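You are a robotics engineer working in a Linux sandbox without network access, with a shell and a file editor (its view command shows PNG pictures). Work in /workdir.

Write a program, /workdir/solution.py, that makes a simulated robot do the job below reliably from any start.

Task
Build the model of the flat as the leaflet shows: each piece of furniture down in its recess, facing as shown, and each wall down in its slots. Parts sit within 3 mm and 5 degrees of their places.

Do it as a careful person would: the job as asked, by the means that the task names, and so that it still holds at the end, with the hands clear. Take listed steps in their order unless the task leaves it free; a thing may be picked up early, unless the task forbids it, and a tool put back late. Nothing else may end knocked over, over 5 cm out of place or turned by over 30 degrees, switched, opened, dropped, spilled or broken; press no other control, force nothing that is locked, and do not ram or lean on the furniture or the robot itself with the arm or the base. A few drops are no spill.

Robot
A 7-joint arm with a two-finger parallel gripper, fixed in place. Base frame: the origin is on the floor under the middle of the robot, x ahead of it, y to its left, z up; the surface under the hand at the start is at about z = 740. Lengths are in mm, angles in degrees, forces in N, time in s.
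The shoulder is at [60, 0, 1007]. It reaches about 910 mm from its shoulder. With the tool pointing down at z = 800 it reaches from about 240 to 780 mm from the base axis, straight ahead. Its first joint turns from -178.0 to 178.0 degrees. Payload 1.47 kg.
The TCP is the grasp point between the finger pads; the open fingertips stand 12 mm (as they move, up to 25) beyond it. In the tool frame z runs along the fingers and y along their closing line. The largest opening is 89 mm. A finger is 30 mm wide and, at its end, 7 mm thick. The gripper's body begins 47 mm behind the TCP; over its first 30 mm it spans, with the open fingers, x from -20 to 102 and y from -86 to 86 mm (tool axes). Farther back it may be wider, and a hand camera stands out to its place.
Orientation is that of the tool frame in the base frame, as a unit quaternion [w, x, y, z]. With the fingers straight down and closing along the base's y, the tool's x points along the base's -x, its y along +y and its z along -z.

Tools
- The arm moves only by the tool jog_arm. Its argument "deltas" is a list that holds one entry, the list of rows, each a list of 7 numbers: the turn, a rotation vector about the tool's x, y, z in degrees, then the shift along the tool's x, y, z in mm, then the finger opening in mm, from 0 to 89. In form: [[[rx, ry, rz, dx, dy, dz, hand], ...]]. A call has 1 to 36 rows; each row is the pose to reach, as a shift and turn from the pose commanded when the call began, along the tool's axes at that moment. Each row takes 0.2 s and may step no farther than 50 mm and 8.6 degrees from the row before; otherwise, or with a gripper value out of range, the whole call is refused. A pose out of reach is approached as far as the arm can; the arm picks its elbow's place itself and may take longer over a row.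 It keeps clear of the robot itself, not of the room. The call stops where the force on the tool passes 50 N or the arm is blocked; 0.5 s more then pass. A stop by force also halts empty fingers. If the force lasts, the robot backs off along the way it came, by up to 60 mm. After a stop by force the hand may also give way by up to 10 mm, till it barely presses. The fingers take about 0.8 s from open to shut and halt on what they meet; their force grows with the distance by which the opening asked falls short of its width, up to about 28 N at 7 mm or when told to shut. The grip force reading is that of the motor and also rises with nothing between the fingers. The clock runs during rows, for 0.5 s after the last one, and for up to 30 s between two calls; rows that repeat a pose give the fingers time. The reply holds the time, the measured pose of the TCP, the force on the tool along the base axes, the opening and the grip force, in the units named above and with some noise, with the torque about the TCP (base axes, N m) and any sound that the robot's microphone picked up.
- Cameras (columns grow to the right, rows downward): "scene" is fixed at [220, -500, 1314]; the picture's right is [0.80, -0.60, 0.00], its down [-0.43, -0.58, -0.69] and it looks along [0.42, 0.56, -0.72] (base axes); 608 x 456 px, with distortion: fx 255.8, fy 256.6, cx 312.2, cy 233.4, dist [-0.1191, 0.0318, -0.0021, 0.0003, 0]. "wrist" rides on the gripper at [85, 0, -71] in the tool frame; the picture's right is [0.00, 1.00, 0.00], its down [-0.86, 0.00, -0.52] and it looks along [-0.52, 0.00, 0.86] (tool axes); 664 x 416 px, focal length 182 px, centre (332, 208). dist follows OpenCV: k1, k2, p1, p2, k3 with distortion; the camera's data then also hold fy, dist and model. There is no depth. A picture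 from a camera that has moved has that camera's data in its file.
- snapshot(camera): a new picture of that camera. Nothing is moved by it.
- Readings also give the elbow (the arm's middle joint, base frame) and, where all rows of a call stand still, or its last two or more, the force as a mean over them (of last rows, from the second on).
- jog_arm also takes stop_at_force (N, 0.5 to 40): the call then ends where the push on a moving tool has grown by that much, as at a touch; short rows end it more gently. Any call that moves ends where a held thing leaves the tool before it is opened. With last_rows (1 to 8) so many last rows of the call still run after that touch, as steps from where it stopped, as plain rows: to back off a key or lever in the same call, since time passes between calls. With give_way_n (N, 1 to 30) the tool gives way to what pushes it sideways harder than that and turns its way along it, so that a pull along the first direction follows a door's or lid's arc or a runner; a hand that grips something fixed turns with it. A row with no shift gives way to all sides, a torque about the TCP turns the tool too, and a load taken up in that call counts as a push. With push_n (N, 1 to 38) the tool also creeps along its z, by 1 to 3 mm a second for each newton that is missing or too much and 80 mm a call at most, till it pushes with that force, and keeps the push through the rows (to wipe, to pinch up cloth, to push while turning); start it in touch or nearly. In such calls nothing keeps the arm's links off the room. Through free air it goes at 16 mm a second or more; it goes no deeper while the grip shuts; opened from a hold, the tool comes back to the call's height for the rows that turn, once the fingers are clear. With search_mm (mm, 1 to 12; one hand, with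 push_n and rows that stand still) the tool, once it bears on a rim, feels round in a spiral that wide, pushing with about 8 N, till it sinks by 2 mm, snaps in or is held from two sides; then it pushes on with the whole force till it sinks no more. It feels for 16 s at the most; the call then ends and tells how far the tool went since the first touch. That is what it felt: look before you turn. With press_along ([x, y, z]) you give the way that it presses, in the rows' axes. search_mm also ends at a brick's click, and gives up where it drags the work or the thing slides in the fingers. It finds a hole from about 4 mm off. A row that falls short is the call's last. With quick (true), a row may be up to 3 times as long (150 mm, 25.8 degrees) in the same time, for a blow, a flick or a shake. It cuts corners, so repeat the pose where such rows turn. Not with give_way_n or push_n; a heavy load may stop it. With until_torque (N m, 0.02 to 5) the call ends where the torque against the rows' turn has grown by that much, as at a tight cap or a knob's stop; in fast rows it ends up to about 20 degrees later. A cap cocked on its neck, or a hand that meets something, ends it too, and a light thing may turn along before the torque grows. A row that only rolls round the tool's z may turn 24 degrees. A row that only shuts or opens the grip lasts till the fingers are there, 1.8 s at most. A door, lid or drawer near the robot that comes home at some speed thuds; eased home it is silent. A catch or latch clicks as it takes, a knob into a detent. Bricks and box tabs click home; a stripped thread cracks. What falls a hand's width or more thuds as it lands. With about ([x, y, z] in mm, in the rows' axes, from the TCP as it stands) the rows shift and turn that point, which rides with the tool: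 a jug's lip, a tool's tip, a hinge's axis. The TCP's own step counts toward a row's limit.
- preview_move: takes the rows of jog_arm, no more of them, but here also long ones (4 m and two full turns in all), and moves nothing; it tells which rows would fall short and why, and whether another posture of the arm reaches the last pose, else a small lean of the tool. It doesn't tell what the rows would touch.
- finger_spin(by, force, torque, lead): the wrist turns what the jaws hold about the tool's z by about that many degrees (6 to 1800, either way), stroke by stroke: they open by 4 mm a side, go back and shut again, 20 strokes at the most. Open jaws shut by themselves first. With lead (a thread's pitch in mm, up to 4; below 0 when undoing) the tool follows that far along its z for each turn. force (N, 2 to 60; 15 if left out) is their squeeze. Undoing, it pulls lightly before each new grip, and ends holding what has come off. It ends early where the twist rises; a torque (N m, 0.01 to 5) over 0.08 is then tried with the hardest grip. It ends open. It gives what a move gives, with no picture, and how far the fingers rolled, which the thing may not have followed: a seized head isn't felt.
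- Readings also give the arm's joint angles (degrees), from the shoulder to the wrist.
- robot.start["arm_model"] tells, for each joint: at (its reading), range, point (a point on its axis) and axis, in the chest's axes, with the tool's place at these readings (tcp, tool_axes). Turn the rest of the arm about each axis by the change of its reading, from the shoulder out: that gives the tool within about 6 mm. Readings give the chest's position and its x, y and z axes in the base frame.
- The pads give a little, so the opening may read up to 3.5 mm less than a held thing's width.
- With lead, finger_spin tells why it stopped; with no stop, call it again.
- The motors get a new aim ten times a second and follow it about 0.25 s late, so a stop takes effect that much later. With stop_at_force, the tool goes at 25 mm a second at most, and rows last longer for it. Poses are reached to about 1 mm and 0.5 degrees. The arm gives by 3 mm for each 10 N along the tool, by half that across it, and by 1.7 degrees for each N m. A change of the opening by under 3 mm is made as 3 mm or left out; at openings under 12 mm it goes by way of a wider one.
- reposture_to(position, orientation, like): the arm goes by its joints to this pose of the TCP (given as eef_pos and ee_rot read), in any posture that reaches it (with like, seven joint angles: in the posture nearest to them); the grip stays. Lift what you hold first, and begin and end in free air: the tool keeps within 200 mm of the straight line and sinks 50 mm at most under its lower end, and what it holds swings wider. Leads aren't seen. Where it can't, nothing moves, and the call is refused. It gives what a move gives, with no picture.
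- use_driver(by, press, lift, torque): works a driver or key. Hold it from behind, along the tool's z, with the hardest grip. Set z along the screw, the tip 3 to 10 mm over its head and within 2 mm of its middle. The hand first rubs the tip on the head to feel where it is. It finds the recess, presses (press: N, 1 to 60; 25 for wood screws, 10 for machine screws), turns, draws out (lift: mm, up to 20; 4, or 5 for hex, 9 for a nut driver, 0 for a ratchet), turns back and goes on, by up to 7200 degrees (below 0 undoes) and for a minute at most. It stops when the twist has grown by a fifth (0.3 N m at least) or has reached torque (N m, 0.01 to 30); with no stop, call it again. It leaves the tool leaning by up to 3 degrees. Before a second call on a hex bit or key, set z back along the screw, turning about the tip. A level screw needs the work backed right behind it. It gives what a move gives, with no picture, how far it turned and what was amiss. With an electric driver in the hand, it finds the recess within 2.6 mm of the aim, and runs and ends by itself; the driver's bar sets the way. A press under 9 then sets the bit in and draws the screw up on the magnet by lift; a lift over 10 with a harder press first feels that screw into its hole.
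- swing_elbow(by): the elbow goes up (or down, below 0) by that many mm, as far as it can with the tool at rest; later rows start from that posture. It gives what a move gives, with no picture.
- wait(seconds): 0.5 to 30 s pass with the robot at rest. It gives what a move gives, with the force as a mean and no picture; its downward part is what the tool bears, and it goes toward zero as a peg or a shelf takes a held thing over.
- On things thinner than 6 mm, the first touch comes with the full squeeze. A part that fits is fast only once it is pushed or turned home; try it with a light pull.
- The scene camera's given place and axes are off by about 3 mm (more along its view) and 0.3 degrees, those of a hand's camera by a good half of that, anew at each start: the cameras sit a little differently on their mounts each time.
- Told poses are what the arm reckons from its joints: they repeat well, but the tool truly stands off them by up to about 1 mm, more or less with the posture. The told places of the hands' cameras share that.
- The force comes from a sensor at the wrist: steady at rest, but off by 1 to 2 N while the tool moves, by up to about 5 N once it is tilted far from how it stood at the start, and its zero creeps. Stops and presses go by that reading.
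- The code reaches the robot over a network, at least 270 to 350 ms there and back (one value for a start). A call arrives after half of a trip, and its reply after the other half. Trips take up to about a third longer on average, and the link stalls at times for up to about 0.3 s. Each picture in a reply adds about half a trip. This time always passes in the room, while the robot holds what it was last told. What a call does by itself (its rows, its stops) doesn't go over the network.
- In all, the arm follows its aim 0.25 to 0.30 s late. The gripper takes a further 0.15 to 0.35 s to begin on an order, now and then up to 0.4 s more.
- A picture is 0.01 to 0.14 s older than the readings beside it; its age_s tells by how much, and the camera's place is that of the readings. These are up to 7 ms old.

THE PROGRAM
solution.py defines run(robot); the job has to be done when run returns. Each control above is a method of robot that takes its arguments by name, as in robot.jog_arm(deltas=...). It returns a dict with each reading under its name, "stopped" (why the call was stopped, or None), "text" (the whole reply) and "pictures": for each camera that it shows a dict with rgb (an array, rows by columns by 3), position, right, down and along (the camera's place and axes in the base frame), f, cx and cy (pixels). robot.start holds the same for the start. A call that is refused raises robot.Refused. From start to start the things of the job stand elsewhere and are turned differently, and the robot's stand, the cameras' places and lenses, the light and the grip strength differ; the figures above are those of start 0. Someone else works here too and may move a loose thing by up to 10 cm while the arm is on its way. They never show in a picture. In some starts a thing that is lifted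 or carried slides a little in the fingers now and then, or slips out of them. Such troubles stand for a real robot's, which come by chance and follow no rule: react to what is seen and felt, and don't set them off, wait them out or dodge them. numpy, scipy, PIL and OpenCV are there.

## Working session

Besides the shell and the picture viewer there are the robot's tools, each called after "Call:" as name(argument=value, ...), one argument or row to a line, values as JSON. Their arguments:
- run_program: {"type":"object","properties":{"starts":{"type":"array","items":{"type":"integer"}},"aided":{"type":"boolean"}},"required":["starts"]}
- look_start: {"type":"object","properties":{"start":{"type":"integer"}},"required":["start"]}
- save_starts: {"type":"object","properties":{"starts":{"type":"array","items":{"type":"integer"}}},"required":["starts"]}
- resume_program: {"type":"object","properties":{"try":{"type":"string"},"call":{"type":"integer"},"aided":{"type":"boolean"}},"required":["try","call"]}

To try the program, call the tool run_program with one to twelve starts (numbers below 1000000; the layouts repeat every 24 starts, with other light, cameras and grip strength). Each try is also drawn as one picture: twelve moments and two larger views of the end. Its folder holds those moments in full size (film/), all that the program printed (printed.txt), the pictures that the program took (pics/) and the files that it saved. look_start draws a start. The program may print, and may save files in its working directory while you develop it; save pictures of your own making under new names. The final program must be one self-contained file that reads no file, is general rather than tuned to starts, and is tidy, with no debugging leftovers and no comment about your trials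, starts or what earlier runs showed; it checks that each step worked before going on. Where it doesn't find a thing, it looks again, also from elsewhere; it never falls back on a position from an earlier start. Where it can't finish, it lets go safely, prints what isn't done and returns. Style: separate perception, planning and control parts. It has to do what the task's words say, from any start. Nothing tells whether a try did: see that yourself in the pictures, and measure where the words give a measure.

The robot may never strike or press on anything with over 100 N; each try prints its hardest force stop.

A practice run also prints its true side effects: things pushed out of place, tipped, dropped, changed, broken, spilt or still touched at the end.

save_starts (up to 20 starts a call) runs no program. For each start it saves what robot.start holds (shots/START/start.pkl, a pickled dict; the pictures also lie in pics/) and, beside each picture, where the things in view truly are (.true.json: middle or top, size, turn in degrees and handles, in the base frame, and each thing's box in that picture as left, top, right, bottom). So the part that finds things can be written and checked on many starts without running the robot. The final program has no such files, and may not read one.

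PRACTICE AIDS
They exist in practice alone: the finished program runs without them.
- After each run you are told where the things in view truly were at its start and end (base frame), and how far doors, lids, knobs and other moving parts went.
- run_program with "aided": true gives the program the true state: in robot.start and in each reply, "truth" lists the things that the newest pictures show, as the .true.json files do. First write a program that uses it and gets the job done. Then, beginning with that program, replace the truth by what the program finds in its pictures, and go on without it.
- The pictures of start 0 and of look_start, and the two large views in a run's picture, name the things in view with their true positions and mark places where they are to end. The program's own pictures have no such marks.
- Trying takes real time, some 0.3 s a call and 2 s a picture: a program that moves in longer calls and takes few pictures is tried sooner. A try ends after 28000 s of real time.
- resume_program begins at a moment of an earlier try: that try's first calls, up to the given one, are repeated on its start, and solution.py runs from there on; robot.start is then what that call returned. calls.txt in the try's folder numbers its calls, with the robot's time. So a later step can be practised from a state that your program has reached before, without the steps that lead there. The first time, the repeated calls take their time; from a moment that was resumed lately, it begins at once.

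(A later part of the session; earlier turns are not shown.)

Call:
run_program(
  starts=[104,105,106,107,108,109,110,111,112,113,114,115],
  aided=false,
)

```text
start 104: the program ran to its end; ended at 937 s after 511 calls; force stops 0; side effects: none; picture: runs/065_start104/film.png
truly, at the start (base frame, mm): model sofa middle [353.0, -230.0, 757.0], turned -83.0 degrees; model coffee table middle [657.0, 53.0, 751.0], turned 39.0 degrees; model tv unit middle [700.0, -228.0, 765.0], turned -89.0 degrees; model bed middle [572.0, -472.0, 760.0], turned 109.0 degrees; model bathtub middle [440.0, -472.0, 754.0], turned 179.0 degrees; model washstand middle [282.0, -212.0, 760.0], turned -42.0 degrees; model desk middle [409.0, -358.0, 765.0], turned -51.0 degrees; model kitchen island middle [472.0, -209.0, 761.0], turned 29.0 degrees; model kitchen counter middle [602.0, -192.0, 761.0], turned -146.0 degrees; model larder middle [535.0, -302.0, 783.0], turned 42.0 degrees; model wardrobe middle [572.0, -378.0, 781.0], turned 58.0 degrees; model long inner wall middle [520.0, 351.0, 798.0], turned -9.0 degrees; model short inner wall middle [514.0, 312.0, 798.0], turned -9.0 degrees; model entrance wall middle [533.0, 430.0, 798.0], turned -9.0 degrees; model side wall middle [526.0, 391.0, 798.0], turned -9.0 degrees; model back wall middle [545.0, 509.0, 798.0], turned -9.0 degrees
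truly, at the end (base frame, mm): model sofa middle [399.0, 40.0, 778.0], turned 180.0 degrees; model coffee table middle [398.0, 115.0, 773.0], turned 39.0 degrees; model tv unit middle [393.0, 187.0, 786.0], turned 0.0 degrees; model bed middle [543.0, -72.0, 781.0], turned -90.0 degrees; model bathtub middle [386.0, -80.0, 775.0], turned 0.0 degrees; model washstand middle [363.0, -10.0, 781.0], turned 90.0 degrees; model desk middle [572.0, -12.0, 786.0], turned -90.0 degrees; model kitchen island middle [508.0, 155.0, 782.0], turned 90.0 degrees; model kitchen counter middle [571.0, 135.0, 782.0], turned -90.0 degrees; model larder middle [548.0, 35.0, 804.0], turned 180.0 degrees; model wardrobe middle [448.0, -69.0, 802.0], turned 90.0 degrees; model long inner wall middle [468.0, 15.0, 805.0], turned 0.0 degrees; model short inner wall middle [428.0, -44.0, 805.0], turned -90.0 degrees; model entrance wall middle [468.0, 203.0, 805.0], turned 0.0 degrees; model side wall middle [468.0, -103.0, 805.0], turned 0.0 degrees; model back wall middle [591.0, 50.0, 805.0], turned -90.0 degrees
The flat is built.

start 105: the program ran to its end; ended at 1095 s after 580 calls; force stops 0; side effects: none; picture: runs/065_start105/film.png
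truly, at the start (base frame, mm): model sofa middle [459.0, -404.0, 757.0], turned -11.0 degrees; model coffee table middle [388.0, -496.0, 751.0], turned -120.0 degrees; model tv unit middle [564.0, -518.0, 765.0], turned -39.0 degrees; model bed middle [567.0, -359.0, 760.0], turned -100.0 degrees; model bathtub middle [544.0, -286.0, 754.0], turned 166.0 degrees; model washstand middle [819.0, -303.0, 760.0], turned -149.0 degrees; model desk middle [543.0, -432.0, 765.0], turned 17.0 degrees; model kitchen island middle [749.0, -105.0, 761.0], turned 93.0 degrees; model kitchen counter middle [806.0, -405.0, 761.0], turned 29.0 degrees; model larder middle [674.0, -350.0, 783.0], turned 124.0 degrees; model wardrobe middle [456.0, -490.0, 781.0], turned -34.0 degrees; model long inner wall middle [658.0, 229.0, 798.0], turned 18.0 degrees; model short inner wall middle [670.0, 191.0, 798.0], turned 18.0 degrees; model entrance wall middle [632.0, 305.0, 798.0], turned 18.0 degrees; model side wall middle [645.0, 267.0, 798.0], turned 18.0 degrees; model back wall middle [607.0, 381.0, 798.0], turned 18.0 degrees
truly, at the end (base frame, mm): model sofa middle [499.0, -60.0, 778.0], turned -180.0 degrees; model coffee table middle [498.0, 15.0, 773.0], turned -120.0 degrees; model tv unit middle [493.0, 87.0, 786.0], turned 0.0 degrees; model bed middle [643.0, -172.0, 781.0], turned -90.0 degrees; model bathtub middle [486.0, -180.0, 775.0], turned -180.0 degrees; model washstand middle [463.0, -110.0, 781.0], turned 90.0 degrees; model desk middle [672.0, -112.0, 786.0], turned -90.0 degrees; model kitchen island middle [608.0, 55.0, 782.0], turned 90.0 degrees; model kitchen counter middle [671.0, 35.0, 782.0], turned -90.0 degrees; model larder middle [648.0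, -65.0, 804.0], turned -180.0 degrees; model wardrobe middle [548.0, -169.0, 802.0], turned 90.0 degrees; model long inner wall middle [568.0, -85.0, 805.0], turned 0.0 degrees; model short inner wall middle [528.0, -144.0, 805.0], turned -90.0 degrees; model entrance wall middle [568.0, 103.0, 805.0], turned 0.0 degrees; model side wall middle [568.0, -203.0, 805.0], turned 0.0 degrees; model back wall middle [691.0, -49.0, 805.0], turned -90.0 degrees
The flat is built.

start 106: the program ran to its end; ended at 1307 s after 662 calls; force stops 0; side effects: none; picture: runs/065_start106/film.png
truly, at the start (base frame, mm): model sofa middle [382.0, -159.0, 757.0], turned -7.0 degrees; model coffee table middle [648.0, -105.0, 751.0], turned -117.0 degrees; model tv unit middle [289.0, -134.0, 765.0], turned 100.0 degrees; model bed middle [344.0, -268.0, 760.0], turned -64.0 degrees; model bathtub middle [354.0, -472.0, 754.0], turned 123.0 degrees; model washstand middle [628.0, -359.0, 760.0], turned 47.0 degrees; model desk middle [452.0, -222.0, 765.0], turned -38.0 degrees; model kitchen island middle [367.0, -365.0, 761.0], turned 170.0 degrees; model kitchen counter middle [731.0, -313.0, 761.0], turned -115.0 degrees; model larder middle [519.0, -425.0, 783.0], turned 14.0 degrees; model wardrobe middle [516.0, -152.0, 781.0], turned -2.0 degrees; model long inner wall middle [561.0, 343.0, 798.0], turned 21.0 degrees; model short inner wall middle [575.0, 306.0, 798.0], turned 21.0 degrees; model entrance wall middle [532.0, 418.0, 798.0], turned 21.0 degrees; model side wall middle [546.0, 380.0, 798.0], turned 21.0 degrees; model back wall middle [503.0, 492.0, 798.0], turned 21.0 degrees
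truly, at the end (base frame, mm): model sofa middle [399.0, 40.0, 778.0], turned -180.0 degrees; model coffee table middle [398.0, 115.0, 773.0], turned -102.0 degrees; model tv unit middle [393.0, 187.0, 786.0], turned 0.0 degrees; model bed middle [543.0, -72.0, 781.0], turned -90.0 degrees; model bathtub middle [386.0, -80.0, 775.0], turned 180.0 degrees; model washstand middle [363.0, -10.0, 781.0], turned 90.0 degrees; model desk middle [572.0, -12.0, 786.0], turned -90.0 degrees; model kitchen island middle [508.0, 155.0, 782.0], turned 90.0 degrees; model kitchen counter middle [571.0, 135.0, 782.0], turned -90.0 degrees; model larder middle [548.0, 35.0, 804.0], turned 180.0 degrees; model wardrobe middle [448.0, -69.0, 802.0], turned 90.0 degrees; model long inner wall middle [468.0, 15.0, 805.0], turned 0.0 degrees; model short inner wall middle [428.0, -44.0, 805.0], turned -90.0 degrees; model entrance wall middle [468.0, 203.0, 805.0], turned 0.0 degrees; model side wall middle [468.0, -103.0, 805.0], turned 0.0 degrees; model back wall middle [591.0, 50.0, 805.0], turned 90.0 degrees
Setback: the part slipped out of the fingers
Setback: the wardrobe has been moved
Setback: the part slipped out of the fingers
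Setback: the balcony wall doesn't sit well in the fingers
The flat is built.

start 107: the program ran to its end; ended at 896 s after 497 calls; force stops 0; side effects: none; picture: runs/065_start107/film.png
truly, at the start (base frame, mm): model sofa middle [449.0, -194.0, 757.0], turned 115.0 degrees; model coffee table middle [615.0, -261.0, 751.0], turned -157.0 degrees; model tv unit middle [577.0, -132.0, 765.0], turned 53.0 degrees; model bed middle [709.0, -188.0, 760.0], turned 52.0 degrees; model bathtub middle [361.0, -277.0, 754.0], turned 92.0 degrees; model washstand middle [403.0, -386.0, 760.0], turned 116.0 degrees; model desk middle [717.0, -62.0, 765.0], turned 3.0 degrees; model kitchen island middle [686.0, -362.0, 761.0], turned 7.0 degrees; model kitchen counter middle [363.0, -160.0, 761.0], turned 84.0 degrees; model larder middle [527.0, -403.0, 783.0], turned 80.0 degrees; model wardrobe middle [452.0, -322.0, 781.0], turned -127.0 degrees; model long inner wall middle [506.0, 398.0, 798.0], turned -2.0 degrees; model short inner wall middle [504.0, 358.0, 798.0], turned -2.0 degrees; model entrance wall middle [508.0, 478.0, 798.0], turned -2.0 degrees; model side wall middle [507.0, 438.0, 798.0], turned -2.0 degrees; model back wall middle [510.0, 558.0, 798.0], turned -2.0 degrees
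truly, at the end (base frame, mm): model sofa middle [449.0, 90.0, 778.0], turned -180.0 degrees; model coffee table middle [449.0, 165.0, 773.0], turned -157.0 degrees; model tv unit middle [443.0, 237.0, 786.0], turned 0.0 degrees; model bed middle [593.0, -22.0, 781.0], turned -90.0 degrees; model bathtub middle [436.0, -30.0, 775.0], turned -180.0 degrees; model washstand middle [413.0, 40.0, 781.0], turned 90.0 degrees; model desk middle [622.0, 38.0, 786.0], turned -90.0 degrees; model kitchen island middle [558.0, 205.0, 782.0], turned 90.0 degrees; model kitchen counter middle [621.0, 185.0, 782.0], turned -90.0 degrees; model larder middle [598.0, 85.0, 804.0], turned 180.0 degrees; model wardrobe middle [498.0, -19.0, 802.0], turned 90.0 degrees; model long inner wall middle [518.0, 65.0, 805.0], turned 0.0 degrees; model short inner wall middle [478.0, 6.0, 805.0], turned -90.0 degrees; model entrance wall middle [518.0, 253.0, 805.0], turned 0.0 degrees; model side wall middle [518.0, -53.0, 805.0], turned 0.0 degrees; model back wall middle [641.0, 100.0, 805.0], turned -90.0 degrees
The flat is built.

start 108: the program ran to its end; ended at 953 s after 503 calls; force stops 0; side effects: none; picture: runs/065_start108/film.png
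truly, at the start (base frame, mm): model sofa middle [286.0, -86.0, 757.0], turned 87.0 degrees; model coffee table middle [431.0, -177.0, 751.0], turned 46.0 degrees; model tv unit middle [502.0, -203.0, 765.0], turned -47.0 degrees; model bed middle [279.0, -416.0, 760.0], turned -176.0 degrees; model bathtub middle [501.0, -452.0, 754.0], turned -30.0 degrees; model washstand middle [664.0, -146.0, 760.0], turned -6.0 degrees; model desk middle [435.0, -257.0, 765.0], turned -116.0 degrees; model kitchen island middle [410.0, -345.0, 761.0], turned 156.0 degrees; model kitchen counter middle [648.0, -345.0, 761.0], turned -26.0 degrees; model larder middle [673.0, 19.0, 783.0], turned 122.0 degrees; model wardrobe middle [306.0, -194.0, 781.0], turned -68.0 degrees; model long inner wall middle [444.0, 314.0, 798.0], turned -11.0 degrees; model short inner wall middle [436.0, 275.0, 798.0], turned -11.0 degrees; model entrance wall middle [460.0, 393.0, 798.0], turned -11.0 degrees; model side wall middle [452.0, 353.0, 798.0], turned -11.0 degrees; model back wall middle [475.0, 471.0, 798.0], turned -11.0 degrees
truly, at the end (base frame, mm): model sofa middle [400.0, 40.0, 778.0], turned 180.0 degrees; model coffee table middle [399.0, 115.0, 773.0], turned -134.0 degrees; model tv unit middle [393.0, 187.0, 786.0], turned 0.0 degrees; model bed middle [543.0, -72.0, 781.0], turned -90.0 degrees; model bathtub middle [386.0, -80.0, 775.0], turned 0.0 degrees; model washstand middle [363.0, -10.0, 781.0], turned 90.0 degrees; model desk middle [572.0, -13.0, 786.0], turned -90.0 degrees; model kitchen island middle [508.0, 155.0, 782.0], turned 90.0 degrees; model kitchen counter middle [571.0, 134.0, 782.0], turned -90.0 degrees; model larder middle [548.0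, 35.0, 804.0], turned 180.0 degrees; model wardrobe middle [448.0, -69.0, 802.0], turned 90.0 degrees; model long inner wall middle [468.0, 15.0, 805.0], turned 0.0 degrees; model short inner wall middle [428.0, -44.0, 805.0], turned -90.0 degrees; model entrance wall middle [468.0, 203.0, 805.0], turned 0.0 degrees; model side wall middle [468.0, -103.0, 805.0], turned 0.0 degrees; model back wall middle [591.0, 49.0, 805.0], turned 90.0 degrees
Setback: the sofa isn't where it was
The flat is built.

start 109: the program ran to its end; ended at 1035 s after 558 calls; force stops 0; side effects: none; picture: runs/065_start109/film.png
truly, at the start (base frame, mm): model sofa middle [371.0, 109.0, 757.0], turned 133.0 degrees; model coffee table middle [621.0, 65.0, 751.0], turned 51.0 degrees; model tv unit middle [482.0, 133.0, 765.0], turned 47.0 degrees; model bed middle [773.0, 310.0, 760.0], turned 144.0 degrees; model bathtub middle [784.0, 67.0, 754.0], turned -146.0 degrees; model washstand middle [597.0, -86.0, 760.0], turned 4.0 degrees; model desk middle [770.0, 167.0, 765.0], turned 22.0 degrees; model kitchen island middle [537.0, 222.0, 761.0], turned -138.0 degrees; model kitchen counter middle [689.0, 124.0, 761.0], turned 157.0 degrees; model larder middle [617.0, 219.0, 783.0], turned -114.0 degrees; model wardrobe middle [571.0, 96.0, 781.0], turned 14.0 degrees; model long inner wall middle [165.0, 567.0, 798.0], turned 53.0 degrees; model short inner wall middle [197.0, 543.0, 798.0], turned 53.0 degrees; model entrance wall middle [100.0, 614.0, 798.0], turned 53.0 degrees; model side wall middle [133.0, 590.0, 798.0], turned 53.0 degrees; model back wall middle [36.0, 662.0, 798.0], turned 53.0 degrees
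truly, at the end (base frame, mm): model sofa middle [325.0, 311.0, 778.0], turned -135.0 degrees; model coffee table middle [271.0, 363.0, 773.0], turned -129.0 degrees; model tv unit middle [217.0, 410.0, 786.0], turned 45.0 degrees; model bed middle [506.0, 333.0, 781.0], turned -45.0 degrees; model bathtub middle [401.0, 217.0, 775.0], turned 45.0 degrees; model washstand middle [335.0, 250.0, 781.0], turned 135.0 degrees; model desk middle [484.0, 396.0, 786.0], turned -45.0 degrees; model kitchen island middle [321.0, 469.0, 782.0], turned 135.0 degrees; model kitchen counter middle [379.0, 500.0, 782.0], turned -45.0 degrees; model larder middle [434.0, 413.0, 804.0], turned -135.0 degrees; model wardrobe middle [436.0, 269.0, 802.0], turned 135.0 degrees; model long inner wall middle [391.0, 341.0, 805.0], turned 45.0 degrees; model short inner wall middle [405.0, 271.0, 805.0], turned -45.0 degrees; model entrance wall middle [258.0, 474.0, 805.0], turned 45.0 degrees; model side wall middle [474.0, 258.0, 805.0], turned -135.0 degrees; model back wall middle [454.0, 453.0, 805.0], turned -45.0 degrees
Setback: the part slipped out of the fingers
The flat is built.

start 110: the program ran to its end; ended at 1050 s after 545 calls; force stops 0; side effects: none; picture: runs/065_start110/film.png
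truly, at the start (base frame, mm): model sofa middle [392.0, -242.0, 757.0], turned -12.0 degrees; model coffee table middle [616.0, -497.0, 751.0], turned -133.0 degrees; model tv unit middle [376.0, -316.0, 765.0], turned 157.0 degrees; model bed middle [445.0, -514.0, 760.0], turned -158.0 degrees; model bathtub middle [400.0, -388.0, 754.0], turned -95.0 degrees; model washstand middle [671.0, -383.0, 760.0], turned -115.0 degrees; model desk middle [309.0, -503.0, 765.0], turned -140.0 degrees; model kitchen island middle [664.0, -162.0, 761.0], turned -117.0 degrees; model kitchen counter middle [522.0, -385.0, 761.0], turned -78.0 degrees; model larder middle [683.0, -293.0, 783.0], turned -30.0 degrees; model wardrobe middle [516.0, -256.0, 781.0], turned 113.0 degrees; model long inner wall middle [560.0, 265.0, 798.0], turned 12.0 degrees; model short inner wall middle [569.0, 226.0, 798.0], turned 12.0 degrees; model entrance wall middle [543.0, 343.0, 798.0], turned 12.0 degrees; model side wall middle [552.0, 304.0, 798.0], turned 12.0 degrees; model back wall middle [526.0, 422.0, 798.0], turned 12.0 degrees
truly, at the end (base frame, mm): model sofa middle [399.0, -10.0, 778.0], turned 180.0 degrees; model coffee table middle [398.0, 65.0, 773.0], turned -28.0 degrees; model tv unit middle [393.0, 137.0, 786.0], turned 0.0 degrees; model bed middle [543.0, -122.0, 781.0], turned -90.0 degrees; model bathtub middle [386.0, -130.0, 775.0], turned 0.0 degrees; model washstand middle [363.0, -60.0, 781.0], turned 90.0 degrees; model desk middle [572.0, -62.0, 786.0], turned -90.0 degrees; model kitchen island middle [508.0, 105.0, 782.0], turned 90.0 degrees; model kitchen counter middle [571.0, 85.0, 782.0], turned -90.0 degrees; model larder middle [548.0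, -15.0, 804.0], turned 180.0 degrees; model wardrobe middle [448.0, -119.0, 802.0], turned 90.0 degrees; model long inner wall middle [468.0, -35.0, 805.0], turned 0.0 degrees; model short inner wall middle [428.0, -94.0, 805.0], turned -90.0 degrees; model entrance wall middle [468.0, 153.0, 805.0], turned 0.0 degrees; model side wall middle [468.0, -153.0, 805.0], turned 0.0 degrees; model back wall middle [591.0, 0.0, 805.0], turned 90.0 degrees
Setback: the balcony wall doesn't sit well in the fingers
The flat is built.

start 111: the program ran to its end; ended at 1015 s after 541 calls; force stops 0; side effects: none; picture: runs/065_start111/film.png
truly, at the start (base frame, mm): model sofa middle [683.0, 265.0, 757.0], turned 126.0 degrees; model coffee table middle [433.0, 189.0, 751.0], turned 67.0 degrees; model tv unit middle [538.0, 48.0, 765.0], turned 42.0 degrees; model bed middle [736.0, 60.0, 760.0], turned -163.0 degrees; model bathtub middle [541.0, 130.0, 754.0], turned -160.0 degrees; model washstand middle [623.0, 393.0, 760.0], turned -153.0 degrees; model desk middle [720.0, 175.0, 765.0], turned 2.0 degrees; model kitchen island middle [255.0, 280.0, 761.0], turned -44.0 degrees; model kitchen counter middle [624.0, 223.0, 761.0], turned -26.0 degrees; model larder middle [539.0, 515.0, 783.0], turned 151.0 degrees; model wardrobe middle [513.0, 271.0, 781.0], turned 4.0 degrees; model long inner wall middle [184.0, 648.0, 798.0], turned 53.0 degrees; model short inner wall middle [216.0, 623.0, 798.0], turned 53.0 degrees; model entrance wall middle [120.0, 696.0, 798.0], turned 53.0 degrees; model side wall middle [152.0, 672.0, 798.0], turned 53.0 degrees; model back wall middle [57.0, 745.0, 798.0], turned 53.0 degrees
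truly, at the end (base frame, mm): model sofa middle [325.0, 381.0, 778.0], turned -135.0 degrees; model coffee table middle [271.0, 434.0, 773.0], turned 129.0 degrees; model tv unit middle [216.0, 481.0, 786.0], turned 45.0 degrees; model bed middle [506.0, 404.0, 781.0], turned -45.0 degrees; model bathtub middle [400.0, 287.0, 775.0], turned -135.0 degrees; model desk middle [484.0, 467.0, 786.0], turned -45.0 degrees; model kitchen island middle [320.0, 540.0, 782.0], turned 135.0 degrees; model kitchen counter middle [379.0, 570.0, 782.0], turned -45.0 degrees; model larder middle [434.0, 483.0, 804.0], turned -135.0 degrees; model wardrobe middle [436.0, 339.0, 802.0], turned 135.0 degrees; model long inner wall middle [391.0, 412.0, 805.0], turned 45.0 degrees; model short inner wall middle [405.0, 342.0, 805.0], turned -45.0 degrees; model entrance wall middle [258.0, 545.0, 805.0], turned 45.0 degrees; model side wall middle [475.0, 329.0, 805.0], turned -135.0 degrees; model back wall middle [453.0, 524.0, 805.0], turned -45.0 degrees; model balcony wall middle [279.0, 350.0, 805.0], turned -45.0 degrees
The flat is built.

start 112: the program ran to its end; ended at 1905 s after 871 calls; force stops 0; side effects: none; picture: runs/065_start112/film.png
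truly, at the start (base frame, mm): model sofa middle [426.0, -346.0, 757.0], turned -139.0 degrees; model coffee table middle [619.0, -436.0, 751.0], turned 50.0 degrees; model tv unit middle [345.0, -451.0, 765.0], turned -9.0 degrees; model bed middle [461.0, -527.0, 760.0], turned -84.0 degrees; model bathtub middle [325.0, -367.0, 754.0], turned -33.0 degrees; model washstand middle [552.0, -471.0, 760.0], turned -122.0 degrees; model desk middle [444.0, -265.0, 765.0], turned 179.0 degrees; model kitchen island middle [568.0, -252.0, 761.0], turned 70.0 degrees; model kitchen counter middle [761.0, -291.0, 761.0], turned 160.0 degrees; model larder middle [581.0, -334.0, 783.0], turned 160.0 degrees; model wardrobe middle [552.0, -399.0, 781.0], turned -173.0 degrees; model long inner wall middle [510.0, 299.0, 798.0], turned -1.0 degrees; model short inner wall middle [509.0, 259.0, 798.0], turned -1.0 degrees; model entrance wall middle [511.0, 379.0, 798.0], turned -1.0 degrees; model side wall middle [510.0, 339.0, 798.0], turned -1.0 degrees; model back wall middle [512.0, 459.0, 798.0], turned -1.0 degrees
truly, at the end (base frame, mm): model sofa middle [399.0, -10.0, 778.0], turned -180.0 degrees; model coffee table middle [398.0, 65.0, 773.0], turned 50.0 degrees; model tv unit middle [393.0, 137.0, 786.0], turned 0.0 degrees; model bed middle [543.0, -122.0, 781.0], turned -89.0 degrees; model bathtub middle [386.0, -130.0, 775.0], turned 0.0 degrees; model washstand middle [363.0, -60.0, 781.0], turned 90.0 degrees; model desk middle [572.0, -62.0, 786.0], turned -90.0 degrees; model kitchen island middle [568.0, -252.0, 761.0], turned 70.0 degrees; model kitchen counter middle [761.0, -291.0, 761.0], turned 160.0 degrees; model larder middle [548.0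, -15.0, 804.0], turned -180.0 degrees; model wardrobe middle [448.0, -119.0, 802.0], turned 90.0 degrees; model long inner wall middle [468.0, -35.0, 805.0], turned 0.0 degrees; model short inner wall middle [428.0, -94.0, 805.0], turned -90.0 degrees; model entrance wall middle [468.0, 153.0, 805.0], turned 0.0 degrees; model side wall middle [468.0, -153.0, 805.0], turned 0.0 degrees; model back wall middle [591.0, 0.0, 805.0], turned 90.0 degrees
Setback: the kitchen counter can't be reached
Setback: the kitchen counter can't be reached
Setback: the kitchen counter can't be reached
Setback: the kitchen island can't be reached
Setback: the kitchen island isn't to be found
Setback: the kitchen island isn't to be found
Not in place: kitchen counter, kitchen island

start 113: the program ran to its end; ended at 951 s after 521 calls; force stops 0; side effects: none; picture: runs/065_start113/film.png
truly, at the start (base frame, mm): model sofa middle [729.0, 167.0, 757.0], turned 126.0 degrees; model coffee table middle [583.0, 417.0, 751.0], turned -7.0 degrees; model tv unit middle [700.0, -69.0, 765.0], turned 104.0 degrees; model bed middle [536.0, 20.0, 760.0], turned -89.0 degrees; model bathtub middle [891.0, 155.0, 754.0], turned -97.0 degrees; model washstand middle [781.0, 60.0, 760.0], turned 72.0 degrees; model desk middle [610.0, -110.0, 765.0], turned -98.0 degrees; model kitchen island middle [591.0, 203.0, 761.0], turned 41.0 degrees; model kitchen counter middle [661.0, 336.0, 761.0], turned 136.0 degrees; model larder middle [756.0, 255.0, 783.0], turned 93.0 degrees; model wardrobe middle [710.0, 32.0, 781.0], turned -53.0 degrees; model long inner wall middle [244.0, 559.0, 798.0], turned 56.0 degrees; model short inner wall middle [277.0, 537.0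, 798.0], turned 56.0 degrees; model entrance wall middle [178.0, 604.0, 798.0], turned 56.0 degrees; model side wall middle [211.0, 582.0, 798.0], turned 56.0 degrees; model back wall middle [112.0, 649.0, 798.0], turned 56.0 degrees
truly, at the end (base frame, mm): model sofa middle [360.0, 275.0, 778.0], turned -135.0 degrees; model coffee table middle [306.0, 327.0, 773.0], turned -7.0 degrees; model tv unit middle [252.0, 375.0, 786.0], turned 45.0 degrees; model bed middle [541.0, 298.0, 781.0], turned -45.0 degrees; model bathtub middle [436.0, 181.0, 775.0], turned -135.0 degrees; model washstand middle [370.0, 214.0, 781.0], turned 135.0 degrees; model desk middle [520.0, 361.0, 786.0], turned -45.0 degrees; model kitchen island middle [356.0, 434.0, 782.0], turned 135.0 degrees; model kitchen counter middle [415.0, 463.0, 782.0], turned -45.0 degrees; model larder middle [469.0, 377.0, 804.0], turned -135.0 degrees; model wardrobe middle [472.0, 233.0, 802.0], turned 135.0 degrees; model long inner wall middle [427.0, 306.0, 805.0], turned 45.0 degrees; model short inner wall middle [440.0, 236.0, 805.0], turned -45.0 degrees; model entrance wall middle [294.0, 439.0, 805.0], turned 45.0 degrees; model side wall middle [510.0, 222.0, 805.0], turned 45.0 degrees; model back wall middle [489.0, 418.0, 805.0], turned 135.0 degrees
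Setback: the coffee table has been moved
The flat is built.

start 114: the program ran to its end; ended at 953 s after 504 calls; force stops 0; side effects: none; picture: runs/065_start114/film.png
truly, at the start (base frame, mm): model sofa middle [322.0, -129.0, 757.0], turned -34.0 degrees; model coffee table middle [491.0, -357.0, 751.0], turned 23.0 degrees; model tv unit middle [658.0, -242.0, 765.0], turned 107.0 degrees; model bed middle [405.0, -446.0, 760.0], turned -169.0 degrees; model bathtub middle [346.0, -226.0, 754.0], turned 170.0 degrees; model washstand middle [600.0, -356.0, 760.0], turned 124.0 degrees; model desk middle [447.0, -244.0, 765.0], turned 36.0 degrees; model kitchen island middle [664.0, -11.0, 761.0], turned 91.0 degrees; model kitchen counter middle [299.0, -369.0, 761.0], turned -73.0 degrees; model larder middle [572.0, -146.0, 783.0], turned -122.0 degrees; model wardrobe middle [562.0, -228.0, 781.0], turned -161.0 degrees; model long inner wall middle [498.0, 400.0, 798.0], turned -13.0 degrees; model short inner wall middle [489.0, 361.0, 798.0], turned -13.0 degrees; model entrance wall middle [516.0, 478.0, 798.0], turned -13.0 degrees; model side wall middle [507.0, 439.0, 798.0], turned -13.0 degrees; model back wall middle [534.0, 556.0, 798.0], turned -13.0 degrees
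truly, at the end (base frame, mm): model sofa middle [399.0, 90.0, 778.0], turned -180.0 degrees; model coffee table middle [398.0, 165.0, 773.0], turned 23.0 degrees; model tv unit middle [393.0, 237.0, 786.0], turned 0.0 degrees; model bed middle [543.0, -22.0, 781.0], turned -90.0 degrees; model bathtub middle [386.0, -30.0, 775.0], turned 0.0 degrees; model washstand middle [363.0, 40.0, 781.0], turned 90.0 degrees; model desk middle [572.0, 38.0, 786.0], turned -90.0 degrees; model kitchen island middle [508.0, 205.0, 782.0], turned 90.0 degrees; model kitchen counter middle [572.0, 185.0, 782.0], turned -90.0 degrees; model larder middle [548.0, 85.0, 804.0], turned -180.0 degrees; model wardrobe middle [448.0, -19.0, 802.0], turned 90.0 degrees; model long inner wall middle [468.0, 65.0, 805.0], turned 0.0 degrees; model short inner wall middle [428.0, 6.0, 805.0], turned -90.0 degrees; model entrance wall middle [468.0, 253.0, 805.0], turned 0.0 degrees; model side wall middle [468.0, -53.0, 805.0], turned 0.0 degrees; model back wall middle [591.0, 100.0, 805.0], turned -90.0 degrees
The flat is built.

start 115: the program ran to its end; ended at 1005 s after 531 calls; force stops 0; side effects: none; picture: runs/065_start115/film.png
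truly, at the start (base frame, mm): model sofa middle [407.0, -179.0, 757.0], turned 8.0 degrees; model coffee table middle [378.0, -493.0, 751.0], turned -105.0 degrees; model tv unit middle [289.0, -173.0, 765.0], turned -72.0 degrees; model bed middle [368.0, -288.0, 760.0], turned 42.0 degrees; model bathtub middle [310.0, -449.0, 754.0], turned 109.0 degrees; model washstand middle [499.0, -453.0, 760.0], turned 57.0 degrees; model desk middle [713.0, -249.0, 765.0], turned 35.0 degrees; model kitchen island middle [516.0, -188.0, 761.0], turned -152.0 degrees; model kitchen counter middle [563.0, -339.0, 761.0], turned 61.0 degrees; model larder middle [597.0, -217.0, 783.0], turned -85.0 degrees; model wardrobe middle [475.0, -304.0, 781.0], turned 99.0 degrees; model long inner wall middle [541.0, 337.0, 798.0], turned -3.0 degrees; model short inner wall middle [538.0, 298.0, 798.0], turned -3.0 degrees; model entrance wall middle [545.0, 417.0, 798.0], turned -3.0 degrees; model side wall middle [543.0, 377.0, 798.0], turned -3.0 degrees; model back wall middle [550.0, 497.0, 798.0], turned -3.0 degrees
truly, at the end (base frame, mm): model sofa middle [399.0, 40.0, 778.0], turned -180.0 degrees; model coffee table middle [398.0, 115.0, 773.0], turned 75.0 degrees; model tv unit middle [393.0, 187.0, 786.0], turned 0.0 degrees; model bed middle [543.0, -72.0, 781.0], turned -90.0 degrees; model bathtub middle [386.0, -80.0, 775.0], turned -180.0 degrees; model washstand middle [363.0, -10.0, 781.0], turned 90.0 degrees; model desk middle [572.0, -12.0, 786.0], turned -90.0 degrees; model kitchen island middle [508.0, 155.0, 782.0], turned 90.0 degrees; model kitchen counter middle [571.0, 135.0, 782.0], turned -90.0 degrees; model larder middle [548.0, 35.0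, 804.0], turned -180.0 degrees; model wardrobe middle [448.0, -69.0, 802.0], turned 90.0 degrees; model long inner wall middle [468.0, 15.0, 805.0], turned 0.0 degrees; model short inner wall middle [428.0, -44.0, 805.0], turned -90.0 degrees; model entrance wall middle [468.0, 203.0, 805.0], turned 0.0 degrees; model side wall middle [468.0, -103.0, 805.0], turned 0.0 degrees; model back wall middle [591.0, 50.0, 805.0], turned -90.0 degrees
The flat is built.
```

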